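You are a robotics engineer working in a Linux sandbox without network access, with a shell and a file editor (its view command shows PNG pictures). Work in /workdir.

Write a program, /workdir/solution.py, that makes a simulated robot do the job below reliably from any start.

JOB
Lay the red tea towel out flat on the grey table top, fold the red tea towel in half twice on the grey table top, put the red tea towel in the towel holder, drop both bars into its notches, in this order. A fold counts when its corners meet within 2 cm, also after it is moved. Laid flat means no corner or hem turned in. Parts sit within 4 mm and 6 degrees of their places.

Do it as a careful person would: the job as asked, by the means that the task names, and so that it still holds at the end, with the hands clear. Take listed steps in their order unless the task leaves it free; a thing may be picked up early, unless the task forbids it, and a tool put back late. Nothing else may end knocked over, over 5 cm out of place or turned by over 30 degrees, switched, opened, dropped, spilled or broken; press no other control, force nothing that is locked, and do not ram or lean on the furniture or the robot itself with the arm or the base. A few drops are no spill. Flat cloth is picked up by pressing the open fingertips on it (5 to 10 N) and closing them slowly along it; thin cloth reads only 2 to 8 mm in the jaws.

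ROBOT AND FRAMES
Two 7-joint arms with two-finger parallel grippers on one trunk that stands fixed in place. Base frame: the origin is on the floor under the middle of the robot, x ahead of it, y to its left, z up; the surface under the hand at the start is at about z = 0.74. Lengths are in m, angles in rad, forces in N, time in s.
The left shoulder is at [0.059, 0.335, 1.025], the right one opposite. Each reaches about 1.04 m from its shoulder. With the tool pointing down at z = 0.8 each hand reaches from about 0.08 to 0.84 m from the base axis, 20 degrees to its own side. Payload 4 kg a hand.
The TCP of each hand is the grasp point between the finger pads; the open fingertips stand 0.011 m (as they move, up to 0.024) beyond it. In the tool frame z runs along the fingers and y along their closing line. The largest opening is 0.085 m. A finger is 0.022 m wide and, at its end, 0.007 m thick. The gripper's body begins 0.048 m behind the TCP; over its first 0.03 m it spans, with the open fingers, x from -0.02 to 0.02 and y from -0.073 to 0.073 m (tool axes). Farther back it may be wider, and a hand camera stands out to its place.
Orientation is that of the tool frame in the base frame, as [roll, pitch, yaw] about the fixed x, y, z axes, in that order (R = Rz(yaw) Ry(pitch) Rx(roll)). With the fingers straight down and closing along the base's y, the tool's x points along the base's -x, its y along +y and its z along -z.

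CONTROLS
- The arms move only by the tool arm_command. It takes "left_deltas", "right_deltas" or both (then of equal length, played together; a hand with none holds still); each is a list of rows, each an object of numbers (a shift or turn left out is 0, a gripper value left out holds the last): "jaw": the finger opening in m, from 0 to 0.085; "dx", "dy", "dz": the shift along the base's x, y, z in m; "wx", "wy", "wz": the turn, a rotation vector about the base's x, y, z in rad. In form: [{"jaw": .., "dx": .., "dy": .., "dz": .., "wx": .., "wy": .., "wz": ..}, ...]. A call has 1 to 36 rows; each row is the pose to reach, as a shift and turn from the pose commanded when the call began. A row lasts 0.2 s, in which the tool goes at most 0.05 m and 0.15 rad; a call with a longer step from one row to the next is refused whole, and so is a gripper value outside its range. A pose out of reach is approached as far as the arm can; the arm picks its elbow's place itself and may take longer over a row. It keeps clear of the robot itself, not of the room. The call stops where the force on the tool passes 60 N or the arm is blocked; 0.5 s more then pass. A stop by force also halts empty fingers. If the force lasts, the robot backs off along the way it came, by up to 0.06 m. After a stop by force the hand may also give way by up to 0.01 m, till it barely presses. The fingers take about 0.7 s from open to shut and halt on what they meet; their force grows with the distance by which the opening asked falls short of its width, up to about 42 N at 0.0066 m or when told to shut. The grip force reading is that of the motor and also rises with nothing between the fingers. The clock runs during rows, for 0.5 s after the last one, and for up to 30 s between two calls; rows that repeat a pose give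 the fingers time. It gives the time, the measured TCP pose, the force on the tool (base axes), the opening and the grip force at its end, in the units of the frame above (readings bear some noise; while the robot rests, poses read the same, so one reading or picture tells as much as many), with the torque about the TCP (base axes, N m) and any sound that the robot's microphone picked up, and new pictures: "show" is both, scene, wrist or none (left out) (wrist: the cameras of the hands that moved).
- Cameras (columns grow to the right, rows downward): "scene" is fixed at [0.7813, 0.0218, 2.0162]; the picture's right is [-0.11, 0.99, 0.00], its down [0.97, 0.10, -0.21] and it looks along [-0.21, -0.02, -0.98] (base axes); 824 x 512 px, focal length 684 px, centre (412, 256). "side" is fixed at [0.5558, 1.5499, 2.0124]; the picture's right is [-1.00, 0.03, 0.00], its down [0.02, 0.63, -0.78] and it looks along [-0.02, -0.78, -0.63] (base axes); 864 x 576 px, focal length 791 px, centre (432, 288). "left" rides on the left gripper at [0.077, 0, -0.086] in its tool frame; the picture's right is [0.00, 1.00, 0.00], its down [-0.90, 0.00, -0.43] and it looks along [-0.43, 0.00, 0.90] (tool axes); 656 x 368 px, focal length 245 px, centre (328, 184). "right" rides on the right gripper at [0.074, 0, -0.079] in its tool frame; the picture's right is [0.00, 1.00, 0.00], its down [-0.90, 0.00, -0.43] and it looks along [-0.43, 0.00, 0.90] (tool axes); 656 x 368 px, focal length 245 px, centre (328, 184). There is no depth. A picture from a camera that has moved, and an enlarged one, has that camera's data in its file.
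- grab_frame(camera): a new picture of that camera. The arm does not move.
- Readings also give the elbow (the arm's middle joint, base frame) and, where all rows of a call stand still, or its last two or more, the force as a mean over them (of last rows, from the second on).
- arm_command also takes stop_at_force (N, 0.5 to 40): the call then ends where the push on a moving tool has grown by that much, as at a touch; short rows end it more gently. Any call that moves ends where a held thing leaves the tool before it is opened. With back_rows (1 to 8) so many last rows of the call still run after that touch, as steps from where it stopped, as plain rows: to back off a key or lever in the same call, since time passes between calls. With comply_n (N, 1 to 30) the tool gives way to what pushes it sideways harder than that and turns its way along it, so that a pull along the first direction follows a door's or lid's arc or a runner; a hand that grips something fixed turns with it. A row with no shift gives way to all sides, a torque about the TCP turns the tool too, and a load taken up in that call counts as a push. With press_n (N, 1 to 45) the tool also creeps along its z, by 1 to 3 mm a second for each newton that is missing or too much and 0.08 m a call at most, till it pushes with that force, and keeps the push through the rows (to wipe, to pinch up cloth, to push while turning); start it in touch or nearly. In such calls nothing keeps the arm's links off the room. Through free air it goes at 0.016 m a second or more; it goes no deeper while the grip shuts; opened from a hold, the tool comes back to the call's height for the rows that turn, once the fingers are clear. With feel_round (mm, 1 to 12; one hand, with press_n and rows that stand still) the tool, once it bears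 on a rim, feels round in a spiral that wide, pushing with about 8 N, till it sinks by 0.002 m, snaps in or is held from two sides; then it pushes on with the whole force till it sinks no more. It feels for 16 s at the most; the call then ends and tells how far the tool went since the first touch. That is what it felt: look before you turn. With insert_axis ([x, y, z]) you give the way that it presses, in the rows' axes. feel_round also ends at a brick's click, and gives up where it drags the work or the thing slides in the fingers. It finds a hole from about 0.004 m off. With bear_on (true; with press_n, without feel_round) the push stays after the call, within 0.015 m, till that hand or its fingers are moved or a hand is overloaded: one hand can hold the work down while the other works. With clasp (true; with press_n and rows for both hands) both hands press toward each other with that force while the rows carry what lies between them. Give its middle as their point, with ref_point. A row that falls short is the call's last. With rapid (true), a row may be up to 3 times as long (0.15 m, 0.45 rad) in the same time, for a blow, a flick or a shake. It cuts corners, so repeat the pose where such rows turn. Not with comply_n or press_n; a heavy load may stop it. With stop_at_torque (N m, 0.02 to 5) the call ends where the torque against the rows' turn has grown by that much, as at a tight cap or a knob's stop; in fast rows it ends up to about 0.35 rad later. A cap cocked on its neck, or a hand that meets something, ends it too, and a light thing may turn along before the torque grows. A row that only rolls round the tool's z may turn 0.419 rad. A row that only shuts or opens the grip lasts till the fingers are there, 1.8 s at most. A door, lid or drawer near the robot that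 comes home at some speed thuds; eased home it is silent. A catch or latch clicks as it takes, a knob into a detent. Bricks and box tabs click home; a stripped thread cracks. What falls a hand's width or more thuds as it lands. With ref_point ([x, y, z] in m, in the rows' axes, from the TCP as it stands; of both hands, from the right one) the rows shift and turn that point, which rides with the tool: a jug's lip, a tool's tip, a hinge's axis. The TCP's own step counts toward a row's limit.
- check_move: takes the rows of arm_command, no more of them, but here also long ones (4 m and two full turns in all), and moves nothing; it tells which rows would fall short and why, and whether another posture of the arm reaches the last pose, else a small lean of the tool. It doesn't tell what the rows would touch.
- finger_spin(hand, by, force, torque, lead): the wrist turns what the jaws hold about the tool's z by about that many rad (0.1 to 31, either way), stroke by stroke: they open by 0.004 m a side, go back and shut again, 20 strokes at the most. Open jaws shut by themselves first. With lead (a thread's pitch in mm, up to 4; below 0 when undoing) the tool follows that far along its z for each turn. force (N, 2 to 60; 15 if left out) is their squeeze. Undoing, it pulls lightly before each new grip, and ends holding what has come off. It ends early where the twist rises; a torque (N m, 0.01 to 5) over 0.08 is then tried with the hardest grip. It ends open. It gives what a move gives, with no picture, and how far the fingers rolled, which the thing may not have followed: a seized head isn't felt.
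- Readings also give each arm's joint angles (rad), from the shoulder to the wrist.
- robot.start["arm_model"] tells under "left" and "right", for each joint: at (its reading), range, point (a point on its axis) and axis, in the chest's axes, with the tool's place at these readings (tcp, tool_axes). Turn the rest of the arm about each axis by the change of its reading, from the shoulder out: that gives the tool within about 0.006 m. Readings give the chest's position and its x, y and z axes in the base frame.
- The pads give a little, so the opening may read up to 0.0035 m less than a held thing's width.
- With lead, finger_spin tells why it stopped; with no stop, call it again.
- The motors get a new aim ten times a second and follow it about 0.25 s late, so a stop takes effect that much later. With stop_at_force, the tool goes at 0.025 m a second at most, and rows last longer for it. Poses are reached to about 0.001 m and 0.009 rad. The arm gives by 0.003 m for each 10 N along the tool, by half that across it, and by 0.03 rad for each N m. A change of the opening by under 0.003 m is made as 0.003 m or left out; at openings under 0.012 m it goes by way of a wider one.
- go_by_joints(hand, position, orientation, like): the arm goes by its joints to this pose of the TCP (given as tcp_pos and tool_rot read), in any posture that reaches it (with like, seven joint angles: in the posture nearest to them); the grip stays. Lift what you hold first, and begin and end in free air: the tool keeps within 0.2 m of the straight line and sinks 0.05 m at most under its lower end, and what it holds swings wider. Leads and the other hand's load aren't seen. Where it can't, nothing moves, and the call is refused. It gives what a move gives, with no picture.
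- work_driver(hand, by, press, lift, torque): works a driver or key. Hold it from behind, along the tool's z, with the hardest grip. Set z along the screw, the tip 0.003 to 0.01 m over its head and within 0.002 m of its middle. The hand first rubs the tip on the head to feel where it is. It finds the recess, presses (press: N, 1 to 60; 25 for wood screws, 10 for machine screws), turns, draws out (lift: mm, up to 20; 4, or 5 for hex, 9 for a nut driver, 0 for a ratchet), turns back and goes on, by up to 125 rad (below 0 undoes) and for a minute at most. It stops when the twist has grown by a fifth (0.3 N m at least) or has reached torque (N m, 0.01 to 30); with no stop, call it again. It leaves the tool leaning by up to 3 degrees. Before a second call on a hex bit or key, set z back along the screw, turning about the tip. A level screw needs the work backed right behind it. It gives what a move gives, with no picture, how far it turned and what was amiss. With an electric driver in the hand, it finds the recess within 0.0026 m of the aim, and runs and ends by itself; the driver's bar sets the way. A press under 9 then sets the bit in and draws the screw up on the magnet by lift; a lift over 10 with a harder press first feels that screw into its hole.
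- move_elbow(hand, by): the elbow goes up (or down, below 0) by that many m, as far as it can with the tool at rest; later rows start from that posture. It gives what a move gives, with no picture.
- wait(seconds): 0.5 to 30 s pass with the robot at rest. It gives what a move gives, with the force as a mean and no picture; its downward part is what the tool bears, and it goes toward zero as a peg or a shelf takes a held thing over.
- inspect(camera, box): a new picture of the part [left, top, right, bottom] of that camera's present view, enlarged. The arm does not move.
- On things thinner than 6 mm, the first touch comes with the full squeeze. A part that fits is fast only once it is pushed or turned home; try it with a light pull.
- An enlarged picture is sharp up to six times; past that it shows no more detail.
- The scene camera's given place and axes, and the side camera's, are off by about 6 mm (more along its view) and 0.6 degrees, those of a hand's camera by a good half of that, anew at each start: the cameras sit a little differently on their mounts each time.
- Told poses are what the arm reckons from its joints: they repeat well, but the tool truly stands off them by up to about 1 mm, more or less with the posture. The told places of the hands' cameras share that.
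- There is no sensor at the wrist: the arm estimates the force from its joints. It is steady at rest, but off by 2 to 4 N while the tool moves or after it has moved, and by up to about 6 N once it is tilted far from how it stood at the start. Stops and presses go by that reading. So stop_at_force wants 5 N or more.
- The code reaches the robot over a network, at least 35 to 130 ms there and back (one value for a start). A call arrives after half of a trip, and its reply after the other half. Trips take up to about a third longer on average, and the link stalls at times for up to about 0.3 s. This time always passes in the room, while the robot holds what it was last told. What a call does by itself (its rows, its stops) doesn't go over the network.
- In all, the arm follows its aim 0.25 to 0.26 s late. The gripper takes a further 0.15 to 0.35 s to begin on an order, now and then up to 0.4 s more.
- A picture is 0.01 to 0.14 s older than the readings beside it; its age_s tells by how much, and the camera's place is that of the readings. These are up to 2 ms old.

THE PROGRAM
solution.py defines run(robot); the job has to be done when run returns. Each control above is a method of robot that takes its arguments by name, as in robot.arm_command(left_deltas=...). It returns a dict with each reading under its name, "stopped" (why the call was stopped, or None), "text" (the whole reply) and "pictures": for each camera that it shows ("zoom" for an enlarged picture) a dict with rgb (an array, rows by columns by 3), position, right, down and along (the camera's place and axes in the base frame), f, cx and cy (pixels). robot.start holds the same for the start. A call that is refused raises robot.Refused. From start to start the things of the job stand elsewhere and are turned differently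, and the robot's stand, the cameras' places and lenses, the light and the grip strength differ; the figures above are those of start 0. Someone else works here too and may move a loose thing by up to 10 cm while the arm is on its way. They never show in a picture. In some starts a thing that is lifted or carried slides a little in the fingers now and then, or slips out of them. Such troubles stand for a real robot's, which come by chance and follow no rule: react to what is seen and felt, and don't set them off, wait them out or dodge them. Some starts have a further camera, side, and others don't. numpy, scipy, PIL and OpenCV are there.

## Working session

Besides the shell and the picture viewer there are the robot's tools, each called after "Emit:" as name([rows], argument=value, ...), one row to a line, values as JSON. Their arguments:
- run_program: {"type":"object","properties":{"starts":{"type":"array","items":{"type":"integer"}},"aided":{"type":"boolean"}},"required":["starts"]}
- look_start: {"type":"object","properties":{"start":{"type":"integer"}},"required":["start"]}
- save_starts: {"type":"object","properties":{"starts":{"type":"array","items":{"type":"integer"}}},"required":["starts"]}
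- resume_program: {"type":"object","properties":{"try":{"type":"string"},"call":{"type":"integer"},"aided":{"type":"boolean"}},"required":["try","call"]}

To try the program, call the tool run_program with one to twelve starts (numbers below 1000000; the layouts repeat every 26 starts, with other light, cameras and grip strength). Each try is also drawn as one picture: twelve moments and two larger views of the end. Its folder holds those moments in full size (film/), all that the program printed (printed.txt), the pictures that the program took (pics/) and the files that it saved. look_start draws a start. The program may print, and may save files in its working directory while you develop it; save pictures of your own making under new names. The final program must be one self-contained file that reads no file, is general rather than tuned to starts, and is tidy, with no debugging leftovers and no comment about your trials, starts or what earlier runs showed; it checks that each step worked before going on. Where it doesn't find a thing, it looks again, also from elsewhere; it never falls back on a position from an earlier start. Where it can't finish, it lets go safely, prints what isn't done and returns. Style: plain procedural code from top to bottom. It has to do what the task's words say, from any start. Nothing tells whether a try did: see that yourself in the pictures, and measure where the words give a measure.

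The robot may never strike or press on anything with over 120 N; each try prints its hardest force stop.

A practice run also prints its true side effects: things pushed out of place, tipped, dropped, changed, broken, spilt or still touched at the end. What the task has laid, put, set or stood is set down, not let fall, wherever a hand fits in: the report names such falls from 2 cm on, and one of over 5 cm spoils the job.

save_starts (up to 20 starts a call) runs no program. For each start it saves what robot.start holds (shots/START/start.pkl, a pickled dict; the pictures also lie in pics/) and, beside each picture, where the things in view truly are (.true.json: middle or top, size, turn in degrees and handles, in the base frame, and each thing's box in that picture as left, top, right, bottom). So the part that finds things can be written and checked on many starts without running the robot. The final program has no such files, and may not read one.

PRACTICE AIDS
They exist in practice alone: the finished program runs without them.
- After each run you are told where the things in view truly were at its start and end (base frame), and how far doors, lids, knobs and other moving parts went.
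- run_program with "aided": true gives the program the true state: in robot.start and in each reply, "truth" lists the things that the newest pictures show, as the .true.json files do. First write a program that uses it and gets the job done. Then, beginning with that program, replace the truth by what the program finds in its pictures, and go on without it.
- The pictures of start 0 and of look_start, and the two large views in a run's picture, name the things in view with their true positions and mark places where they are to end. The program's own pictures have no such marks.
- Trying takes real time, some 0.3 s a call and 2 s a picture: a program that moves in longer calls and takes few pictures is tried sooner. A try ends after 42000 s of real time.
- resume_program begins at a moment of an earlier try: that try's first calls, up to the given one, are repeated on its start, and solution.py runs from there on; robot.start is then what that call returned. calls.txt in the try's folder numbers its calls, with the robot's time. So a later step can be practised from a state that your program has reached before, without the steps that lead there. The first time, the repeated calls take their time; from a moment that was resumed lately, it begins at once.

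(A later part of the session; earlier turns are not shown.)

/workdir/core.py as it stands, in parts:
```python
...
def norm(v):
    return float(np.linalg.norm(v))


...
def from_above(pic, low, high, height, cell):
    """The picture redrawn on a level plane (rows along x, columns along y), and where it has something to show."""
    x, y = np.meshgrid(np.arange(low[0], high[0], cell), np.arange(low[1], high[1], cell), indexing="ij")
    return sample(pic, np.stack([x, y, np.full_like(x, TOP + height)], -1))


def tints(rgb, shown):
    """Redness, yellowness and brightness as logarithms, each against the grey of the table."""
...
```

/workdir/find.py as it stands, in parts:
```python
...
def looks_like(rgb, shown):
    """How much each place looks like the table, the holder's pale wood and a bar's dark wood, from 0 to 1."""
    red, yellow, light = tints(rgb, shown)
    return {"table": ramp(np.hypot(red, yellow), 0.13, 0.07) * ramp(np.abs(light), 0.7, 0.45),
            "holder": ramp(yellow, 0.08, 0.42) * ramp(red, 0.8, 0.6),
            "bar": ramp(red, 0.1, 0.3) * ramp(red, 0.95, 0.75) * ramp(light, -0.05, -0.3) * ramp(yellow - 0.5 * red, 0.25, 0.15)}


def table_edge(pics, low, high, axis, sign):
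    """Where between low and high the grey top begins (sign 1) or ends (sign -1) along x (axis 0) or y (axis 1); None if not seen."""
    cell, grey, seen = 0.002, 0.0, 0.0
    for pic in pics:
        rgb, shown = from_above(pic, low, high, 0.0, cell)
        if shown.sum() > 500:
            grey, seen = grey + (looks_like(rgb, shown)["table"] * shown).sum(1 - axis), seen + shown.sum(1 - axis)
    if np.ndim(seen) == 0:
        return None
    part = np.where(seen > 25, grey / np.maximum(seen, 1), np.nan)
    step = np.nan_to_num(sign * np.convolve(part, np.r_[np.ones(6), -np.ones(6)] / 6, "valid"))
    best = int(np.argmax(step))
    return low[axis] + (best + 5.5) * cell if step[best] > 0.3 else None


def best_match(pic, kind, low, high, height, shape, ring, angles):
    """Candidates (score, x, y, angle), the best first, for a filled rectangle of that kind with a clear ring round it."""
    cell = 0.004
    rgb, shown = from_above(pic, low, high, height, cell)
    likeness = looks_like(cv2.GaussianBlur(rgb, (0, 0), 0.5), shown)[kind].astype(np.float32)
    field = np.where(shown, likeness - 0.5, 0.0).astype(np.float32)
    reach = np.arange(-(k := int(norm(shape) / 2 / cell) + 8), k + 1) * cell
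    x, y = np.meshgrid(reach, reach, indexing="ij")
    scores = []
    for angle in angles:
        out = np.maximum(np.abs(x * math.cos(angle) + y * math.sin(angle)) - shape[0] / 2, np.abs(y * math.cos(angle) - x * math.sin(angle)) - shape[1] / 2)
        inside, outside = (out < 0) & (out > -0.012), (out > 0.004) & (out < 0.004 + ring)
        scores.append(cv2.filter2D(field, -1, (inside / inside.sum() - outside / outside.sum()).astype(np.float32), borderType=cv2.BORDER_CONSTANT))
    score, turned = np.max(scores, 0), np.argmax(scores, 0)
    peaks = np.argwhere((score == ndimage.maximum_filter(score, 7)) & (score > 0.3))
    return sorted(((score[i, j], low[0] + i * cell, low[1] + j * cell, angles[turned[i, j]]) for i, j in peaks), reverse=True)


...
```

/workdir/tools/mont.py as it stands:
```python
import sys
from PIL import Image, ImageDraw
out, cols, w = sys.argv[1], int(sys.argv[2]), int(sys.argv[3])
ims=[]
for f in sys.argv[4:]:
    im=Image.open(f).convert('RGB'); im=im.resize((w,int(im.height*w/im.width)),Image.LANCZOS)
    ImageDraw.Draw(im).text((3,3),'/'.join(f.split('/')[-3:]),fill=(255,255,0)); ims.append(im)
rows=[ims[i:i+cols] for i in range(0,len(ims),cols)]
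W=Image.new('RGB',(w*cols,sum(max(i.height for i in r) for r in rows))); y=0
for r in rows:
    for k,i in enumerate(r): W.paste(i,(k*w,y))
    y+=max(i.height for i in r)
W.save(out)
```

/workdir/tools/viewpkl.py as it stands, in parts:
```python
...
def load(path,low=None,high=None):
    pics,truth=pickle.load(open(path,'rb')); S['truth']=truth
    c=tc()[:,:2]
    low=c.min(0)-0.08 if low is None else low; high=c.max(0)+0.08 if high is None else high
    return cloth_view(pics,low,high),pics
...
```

```bash
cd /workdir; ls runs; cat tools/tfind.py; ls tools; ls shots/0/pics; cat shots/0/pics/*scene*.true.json
```

```text
002_start0
003_start0
004_start1
004_start10
004_start11
004_start12
004_start2
004_start3
004_start4
004_start5
004_start6
004_start7
004_start8
004_start9
005_start11
005_start18
005_start3
005_start5
005_start7
005_start9
006_start11
007_start11
008_start11
009_start11
010_start11
011_start11
012_start0
012_start18
012_start3
012_start4
012_start7
012_start9
013_start18
014_start18
015_start18
016_start18
017_start18
018_start18
019_start18
020_start18
021_start0
021_start18
021_start3
021_start4
021_start7
021_start9
022_start18
import pickle,json,glob,time
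for f in ('core','find'): exec(open(f'/workdir/{f}.py').read())
for s in range(20):
    d=pickle.load(open(f'/workdir/shots/{s}/start.pkl','rb'))
    tr=json.load(open(glob.glob(f'/workdir/shots/{s}/pics/*scene.true.json')[0])); tr=tr if isinstance(tr,list) else tr.get('things',tr)
    g=lambda n:[t for t in tr if t['name']==n]
    tb=np.array(g('grey table top')[0]['top'][:2]); p=d['pictures']['scene']; t=time.time()
    m=best_match(p,'holder',(0.15,-1.1),(1.15,0.7),RIM,HOLDER,0.016,np.radians(np.arange(-24,25,3)))
    h=np.array(m[0][1:3]); v=cloth_view([p],np.array([0.2,h[1]+0.1]),np.array([1.1,h[1]+0.8]),0.02,0.002)
    n=table_edge([p],(0.12,h[1]+0.2),(h[0],h[1]+0.7),0,1); l=table_edge([p],(h[0]-0.25,h[1]+0.55),(h[0]+0.25,h[1]+1.0),1,-1)
    print(s,np.round([x[0] for x in m[:3]],2),np.round(h-tb+[0.06,0.3],3),round(m[0][3],2),np.round(v['middle']-g('red tea towel')[0]['centre'][:2],2),n and round(n-tb[0]+0.345,3),l and round(l-tb[1]-0.499,3),round(time.time()-t,1))
for f in sorted(glob.glob('/workdir/runs/021_*/v01_survey.pkl')+glob.glob('/workdir/runs/021_*/v12_survey.pkl')):
    pics,tr=pickle.load(open(f,'rb')); tb=np.array([t for t in tr if t['name']=='grey table top'][0]['top'][:2]); h=tb-[0.06,0.3]
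    for p in pics: p['jaw']=0.06
    n=table_edge(pics,(0.12,h[1]+0.2),(h[0],h[1]+0.7),0,1); l=table_edge(pics,(h[0]-0.25,h[1]+0.55),(h[0]+0.25,h[1]+1.0),1,-1)
    print(f[-28:],n and round(n-tb[0]+0.345,3),l and round(l-tb[1]-0.499,3))
out=pickle.load(open('/workdir/runs/022_start18/shots.pkl','rb'))
for tag,p,z,*_ in out[:3]:
    p['jaw']=0.085; t=time.time()
    print(tag,holder_in(p,(0.4,-0.6),(1.0,0.05)),[(np.round(b,3),exact_bar(p,b)) for b in bars_in(p,(0.3,-0.6),(0.9,0.05))],time.time()-t)
cloth_old.py
exp009.py
mont.py
short.py
tfind.py
twist.py
viewpkl.py
000_left.json
000_left.png
000_left.true.json
000_right.json
000_right.png
000_right.true.json
000_scene.json
000_scene.png
000_scene.true.json
000_side.json
000_side.png
000_side.true.json
{"time_s": 0.0, "things": [{"name": "red tea towel", "centre": [0.424, 0.136, 0.764], "corners": [[0.296, 0.141, 0.742], [0.355, 0.019, 0.758], [0.567, 0.144, 0.741], [0.584, 0.217, 0.746]], "top_z": 0.814, "own_corners": [[0.403, 0.217, 0.745], [0.323, 0.13, 0.741], [0.355, 0.019, 0.758], [0.584, 0.217, 0.746]], "lies_open": 0.2, "box": [436, 163, 535, 310]}, {"name": "grey table top", "top": [0.578, 0.026, 0.74], "size": [0.998, 0.69], "yaw": -90.0}, {"name": "towel holder", "top": [0.518, -0.274, 0.748], "size": [0.316, 0.236], "yaw": -90.0}, {"name": "dark wooden bar", "centre": [0.284, -0.263, 0.751], "size": [0.026, 0.28, 0.022], "yaw": -5.0, "tilt": 0, "foot_top_z": [0.74, 0.762], "box": [242, 119, 367, 154]}, {"name": "dark wooden bar", "centre": [0.341, -0.274, 0.751], "size": [0.026, 0.28, 0.022], "yaw": -180.0, "tilt": 0, "foot_top_z": [0.74, 0.762], "box": [257, 152, 359, 175]}, {"name": "towel holder", "centre": [0.518, -0.274, 0.77], "size": [0.332, 0.252, 0.06], "yaw": -90.0, "tilt": 0, "foot_top_z": [0.74, 0.8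], "box": [173, 175, 368, 323]}]}
```

View /workdir/start0/pics/000_scene.png

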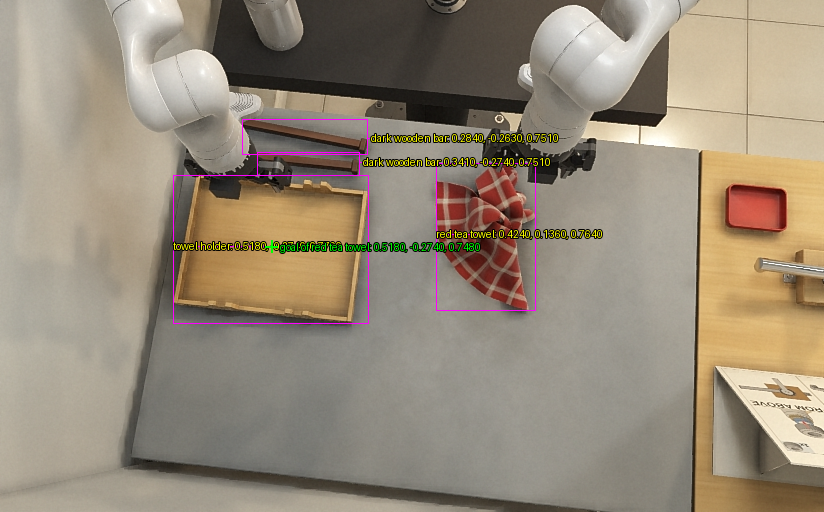

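```bash
cd /workdir; cat > tools/tedge.py <<'E'
import pickle,json,glob,time
for f in ('core','find'): exec(open(f'/workdir/{f}.py').read())
ims=[]
for s in range(20):
    d=pickle.load(open(f'/workdir/shots/{s}/start.pkl','rb'))
    tr=json.load(open(glob.glob(f'/workdir/shots/{s}/pics/*scene.true.json')[0]))['things']
    tb=np.array([t for t in tr if t['name']=='grey table top'][0]['top'][:2])
    row=[]
    for c in ('scene','left','right'):
        p=d['pictures'][c]
        rgb,sh=from_above(p,(tb[0]-0.545,tb[1]-0.55),(tb[0]-0.145,tb[1]+0.55),0,0.004)
        row.append((rgb*sh[...,None]).astype(np.uint8)[:100,:275])
    ims.append(np.hstack(row))
im=np.hstack([np.vstack(ims[:10]),np.vstack(ims[10:])])
cv2.imwrite('/tmp/m.jpg',im[...,::-1],[1,92])
E
python3 tools/tedge.py
```

```text
(no output)
```

View /tmp/m.jpg

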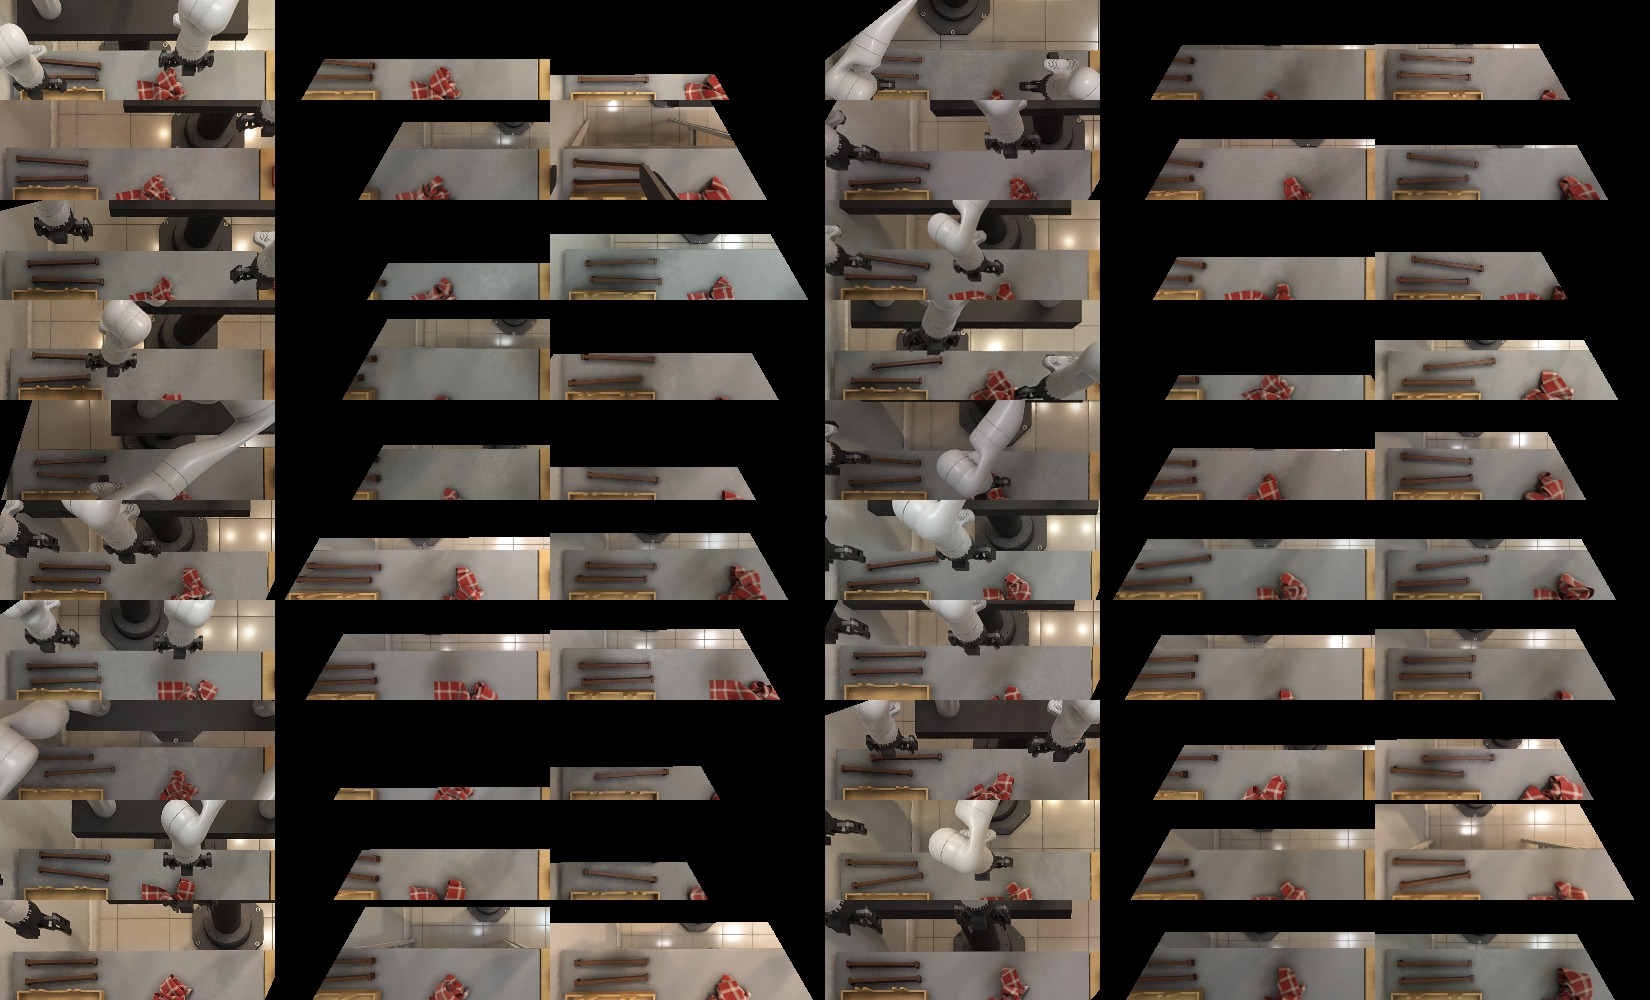

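```bash
cd /workdir; python3 - <<'E'
s=open('find.py').read()
a=s.index('def table_edge'); b=s.index('def best_match')
s=s[:a]+'''def table_edge(pics, low, high, axis, sign):
    """Where between low and high the grey top begins (sign 1) or ends (sign -1) along x (axis 0) or y (axis 1); None if not seen."""
    cell, steps, seen = 0.002, 0.0, 0.0
    for pic in pics:
        rgb, shown = from_above(pic, low, high, 0.0, cell)
        if shown.sum() > 500:
            rgb = cv2.blur(rgb, (7, 1) if axis == 0 else (1, 7))
            grey, plain = looks_like(rgb, shown)["table"] > 0.3, tints(rgb, shown)[0] < 0.4
            tone, grey, plain, shown = (np.moveaxis(a, axis, 0)[::-sign] for a in (np.log(rgb + 6.0), grey, plain, shown))
            fit = ndimage.binary_erosion(shown, np.ones((1, 9)))
            fit = fit[:-4] & fit[4:] & grey[:-4] & plain[4:]
            steps, seen = steps + (np.minimum(np.linalg.norm(tone[4:] - tone[:-4], axis=2), 0.15) * fit).sum(1), seen + fit.sum(1)
    rows = np.arange(low[axis], high[axis], cell)[::-sign][2:-2]
    step = np.where(seen > 40, steps / np.maximum(seen, 1), 0.0) * np.ones(len(rows))
    sharp = np.flatnonzero(step > max(0.06, 0.6 * step.max()))
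    return float(np.mean(rows[sharp[sharp < sharp[0] + 5]])) if len(sharp) else None


'''+s[b:]
open('find.py','w').write(s)
E
cat > tools/tfind2.py <<'E'
import pickle,json,glob,time
for f in ('core','find'): exec(open(f'/workdir/{f}.py').read())
R=lambda v,t: None if v is None else round(v-t,3)
for s in range(20):
    d=pickle.load(open(f'/workdir/shots/{s}/start.pkl','rb'))
    tr=json.load(open(glob.glob(f'/workdir/shots/{s}/pics/*scene.true.json')[0]))['things']
    tb=np.array([t for t in tr if t['name']=='grey table top'][0]['top'][:2]); h=tb-[0.06,0.3]
    out=[]
    for cams in (['scene'],['left','right']):
        ps=[{**d['pictures'][c],**({} if c=='scene' else {'jaw':0.085})} for c in cams]
        n=table_edge(ps,(0.12,h[1]+0.26),(h[0],h[1]+0.7),0,1); l=table_edge(ps,(h[0]-0.2,h[1]+0.55),(h[0]+0.25,h[1]+1.0),1,-1)
        out+=[R(n,tb[0]-0.345),R(l,tb[1]+0.499)]
    print(s,out)
for f in sorted(glob.glob('/workdir/runs/021_*/v01_survey.pkl')+glob.glob('/workdir/runs/021_*/v12_survey.pkl')):
    pics,tr=pickle.load(open(f,'rb')); tb=np.array([t for t in tr if t['name']=='grey table top'][0]['top'][:2]); h=tb-[0.06,0.3]
    for p in pics: p['jaw']=0.06
    n=table_edge(pics,(0.12,h[1]+0.26),(h[0],h[1]+0.7),0,1); l=table_edge(pics,(h[0]-0.2,h[1]+0.55),(h[0]+0.25,h[1]+1.0),1,-1)
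    print(f[-28:],R(n,tb[0]-0.345),R(l,tb[1]+0.499))
E
python3 tools/tfind2.py
```

```text
0 [np.float64(-0.001), np.float64(0.007), np.float64(0.116), np.float64(0.001)]
1 [np.float64(-0.009), np.float64(-0.016), np.float64(-0.007), np.float64(-0.001)]
2 [np.float64(0.001), np.float64(-0.021), np.float64(-0.003), np.float64(0.003)]
3 [np.float64(-0.005), np.float64(-0.003), np.float64(-0.007), np.float64(0.001)]
4 [np.float64(-0.005), np.float64(0.003), np.float64(-0.007), np.float64(0.005)]
5 [np.float64(0.007), np.float64(0.014), np.float64(-0.003), np.float64(-0.001)]
6 [np.float64(0.001), np.float64(-0.007), np.float64(0.001), np.float64(-0.003)]
7 [np.float64(-0.013), np.float64(-0.027), None, np.float64(0.011)]
8 [np.float64(-0.005), np.float64(0.026), np.float64(-0.001), np.float64(-0.001)]
9 [np.float64(0.0), np.float64(0.003), np.float64(-0.007), np.float64(0.021)]
10 [np.float64(-0.002), np.float64(0.001), np.float64(-0.003), np.float64(0.005)]
11 [np.float64(0.001), None, np.float64(-0.009), np.float64(0.009)]
12 [np.float64(-0.003), np.float64(-0.003), np.float64(0.163), np.float64(0.006)]
13 [np.float64(0.195), np.float64(-0.011), np.float64(-0.001), np.float64(0.003)]
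14 [np.float64(0.005), np.float64(0.001), np.float64(-0.001), np.float64(0.011)]
15 [np.float64(0.001), np.float64(0.011), np.float64(-0.005), np.float64(0.009)]
16 [np.float64(-0.019), np.float64(0.011), np.float64(-0.007), np.float64(-0.001)]
17 [np.float64(-0.005), np.float64(0.001), np.float64(-0.003), np.float64(0.001)]
18 [np.float64(0.07), np.float64(0.009), np.float64(-0.003), np.float64(-0.01)]
19 [np.float64(0.005), np.float64(0.005), np.float64(-0.009), np.float64(0.005)]
ns/021_start0/v01_survey.pkl -0.002 0.001
ns/021_start0/v12_survey.pkl 0.137 0.001
s/021_start18/v01_survey.pkl -0.003 0.005
ns/021_start3/v01_survey.pkl -0.005 0.005
ns/021_start3/v12_survey.pkl 0.28 0.005
ns/021_start4/v01_survey.pkl -0.003 0.001
ns/021_start4/v12_survey.pkl -0.003 0.001
ns/021_start7/v01_survey.pkl -0.009 0.005
ns/021_start7/v12_survey.pkl 0.122 0.003
ns/021_start9/v01_survey.pkl -0.005 0.003
ns/021_start9/v12_survey.pkl -0.007 0.003
```

```bash
cd /workdir; python3 - <<'E'
s=open('find.py').read()
s=s.replace('''            fit = ndimage.binary_erosion(shown, np.ones((1, 9)))
            fit = fit[:-4] & fit[4:] & grey[:-4] & plain[4:]
            steps, seen = steps + (np.minimum(np.linalg.norm(tone[4:] - tone[:-4], axis=2), 0.15) * fit).sum(1), seen + fit.sum(1)
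''','''            shown = ndimage.binary_erosion(shown[:-4] & shown[4:], np.ones((1, 9)))
            change = np.minimum(np.linalg.norm(tone[4:] - tone[:-4], axis=2), 0.15)
            steps, seen = steps + (change * (shown & grey[:-4] & plain[4:])).sum(1), seen + shown.sum(1)
''').replace('''    step = np.where(seen > 40, steps / np.maximum(seen, 1), 0.0) * np.ones(len(rows))
    sharp = np.flatnonzero(step > max(0.06, 0.6 * step.max()))''','''    step = steps / np.maximum(seen, 100) * np.ones(len(rows))
    sharp = np.flatnonzero(step > max(0.05, 0.7 * step.max()))''')
s=s.replace("    return float(np.mean(rows[sharp[","    if DBG: print('   ',np.round(step.max(),3),np.round(np.max(step[:max(1,np.argmax(step)-8)]),3))\n    return float(np.mean(rows[sharp[")
open('find.py','w').write(s)
E
sed -i 's/^R=lambda v,t: None if v is None else round(v-t,3)/DBG=0\nR=lambda v,t: None if v is None else round(float(v-t),3)/' tools/tfind2.py; python3 tools/tfind2.py; sed -i 's/^DBG=0/DBG=1/' tools/tfind2.py; python3 tools/tfind2.py | tail -33 | paste - - -
```

```text
0 [0.0, 0.007, None, 0.0]
1 [-0.009, -0.016, -0.007, -0.001]
2 [0.002, -0.022, -0.003, 0.003]
3 [-0.005, -0.002, -0.009, 0.001]
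4 [-0.005, 0.003, -0.006, 0.004]
5 [0.007, 0.017, -0.004, -0.001]
6 [0.001, -0.007, -0.003, -0.004]
7 [-0.013, -0.019, None, 0.011]
8 [-0.004, 0.026, -0.001, -0.002]
9 [0.0, 0.003, -0.007, 0.02]
10 [-0.002, 0.001, -0.003, 0.005]
11 [0.0, 0.01, -0.009, 0.009]
12 [-0.003, -0.003, 0.155, 0.006]
13 [0.003, -0.01, -0.001, 0.003]
14 [0.003, 0.0, -0.003, 0.01]
15 [0.002, 0.011, -0.003, 0.009]
16 [-0.019, 0.013, -0.007, 0.0]
17 [-0.007, 0.001, -0.004, 0.001]
18 [0.006, 0.009, -0.004, -0.011]
19 [0.004, 0.005, -0.008, 0.005]
ns/021_start0/v01_survey.pkl 0.007 0.001
ns/021_start0/v12_survey.pkl 0.007 0.001
s/021_start18/v01_survey.pkl -0.003 0.005
ns/021_start3/v01_survey.pkl -0.004 0.004
ns/021_start3/v12_survey.pkl 0.057 0.005
ns/021_start4/v01_survey.pkl -0.002 0.002
ns/021_start4/v12_survey.pkl -0.002 0.001
ns/021_start7/v01_survey.pkl 0.001 0.004
ns/021_start7/v12_survey.pkl 0.001 0.003
ns/021_start9/v01_survey.pkl -0.004 0.003
ns/021_start9/v12_survey.pkl -0.006 0.003
    0.087 0.032	    0.15 0.026	ns/021_start0/v01_survey.pkl 0.007 0.001
    0.086 0.055	    0.15 0.028	ns/021_start0/v12_survey.pkl 0.007 0.001
    0.149 0.044	    0.15 0.044	s/021_start18/v01_survey.pkl -0.003 0.005
    0.15 0.048	    0.15 0.024	ns/021_start3/v01_survey.pkl -0.004 0.004
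    0.132 0.098	    0.15 0.026	ns/021_start3/v12_survey.pkl 0.057 0.005
    0.146 0.039	    0.15 0.036	ns/021_start4/v01_survey.pkl -0.002 0.002
    0.144 0.047	    0.15 0.041	ns/021_start4/v12_survey.pkl -0.002 0.001
    0.088 0.031	    0.15 0.044	ns/021_start7/v01_survey.pkl 0.001 0.004
    0.082 0.041	    0.15 0.029	ns/021_start7/v12_survey.pkl 0.001 0.003
    0.147 0.035	    0.15 0.02	ns/021_start9/v01_survey.pkl -0.004 0.003
    0.115 0.112	    0.15 0.022	ns/021_start9/v12_survey.pkl -0.006 0.003
```

```bash
cd /workdir; sed -i '/if DBG: print/d' find.py; ls runs/022_start18; python3 tools/mont.py /tmp/m.jpg 2 800 runs/022_start18/v01*.jpg runs/022_start18/v03*.jpg runs/022_start18/v07*.jpg runs/022_start18/v11*.jpg; python3 - <<'E'
import json,glob,numpy as np
for s in range(20):
    tr=json.load(open(glob.glob(f'/workdir/shots/{s}/pics/*scene.true.json')[0]))['things']
    tb=np.array([t for t in tr if t['name']=='grey table top'][0]['top'][:2]); h=tb-[0.06,0.3]
    print(s,[(np.round(np.array(t['centre'][:2])-h,3).tolist(),round((t['yaw']+90)%180-90)) for t in tr if 'bar' in t['name']])
E
```

```text
calls.txt
film
film.png
log.txt
pics
printed.txt
shots.pkl
solution.py
v01_top.jpg
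v02_topz.jpg
v03_top.jpg
v04_topz.jpg
v05_nearfork.jpg
v06_nearforkz.jpg
v07_nearfork.jpg
v08_nearforkz.jpg
v09_side.jpg
v10_sidez.jpg
v11_side.jpg
v12_sidez.jpg
v13_bars.jpg
v14_barsz.jpg
0 [([-0.234, 0.011], -5), ([-0.177, -0.0], 0)]
1 [([-0.232, -0.016], -4), ([-0.162, -0.018], 1)]
2 [([-0.237, 0.03], 2), ([-0.165, 0.049], -2)]
3 [([-0.251, 0.027], -2), ([-0.164, -0.023], 4)]
4 [([-0.244, 0.033], 2), ([-0.184, 0.041], -4)]
5 [([-0.224, 0.032], -2), ([-0.173, -0.005], -1)]
6 [([-0.223, 0.01], 1), ([-0.164, 0.022], 2)]
7 [([-0.247, -0.018], 1), ([-0.191, 0.07], 4)]
8 [([-0.254, 0.029], -2), ([-0.186, 0.025], -7)]
9 [([-0.242, 0.002], 1), ([-0.174, 0.001], 4)]
10 [([-0.251, -0.004], -2), ([-0.183, -0.015], -2)]
11 [([-0.242, 0.022], -8), ([-0.164, -0.016], 2)]
12 [([-0.238, 0.036], -8), ([-0.172, -0.017], -1)]
13 [([-0.234, 0.087], 6), ([-0.165, 0.005], 0)]
14 [([-0.25, -0.005], -4), ([-0.167, -0.004], 4)]
15 [([-0.239, 0.057], 7), ([-0.162, -0.02], 3)]
16 [([-0.247, 0.004], 1), ([-0.182, -0.008], 1)]
17 [([-0.252, 0.079], 1), ([-0.198, -0.037], -4)]
18 [([-0.246, -0.03], -2), ([-0.177, -0.007], 8)]
19 [([-0.232, -0.009], 0), ([-0.17, -0.001], 2)]
```

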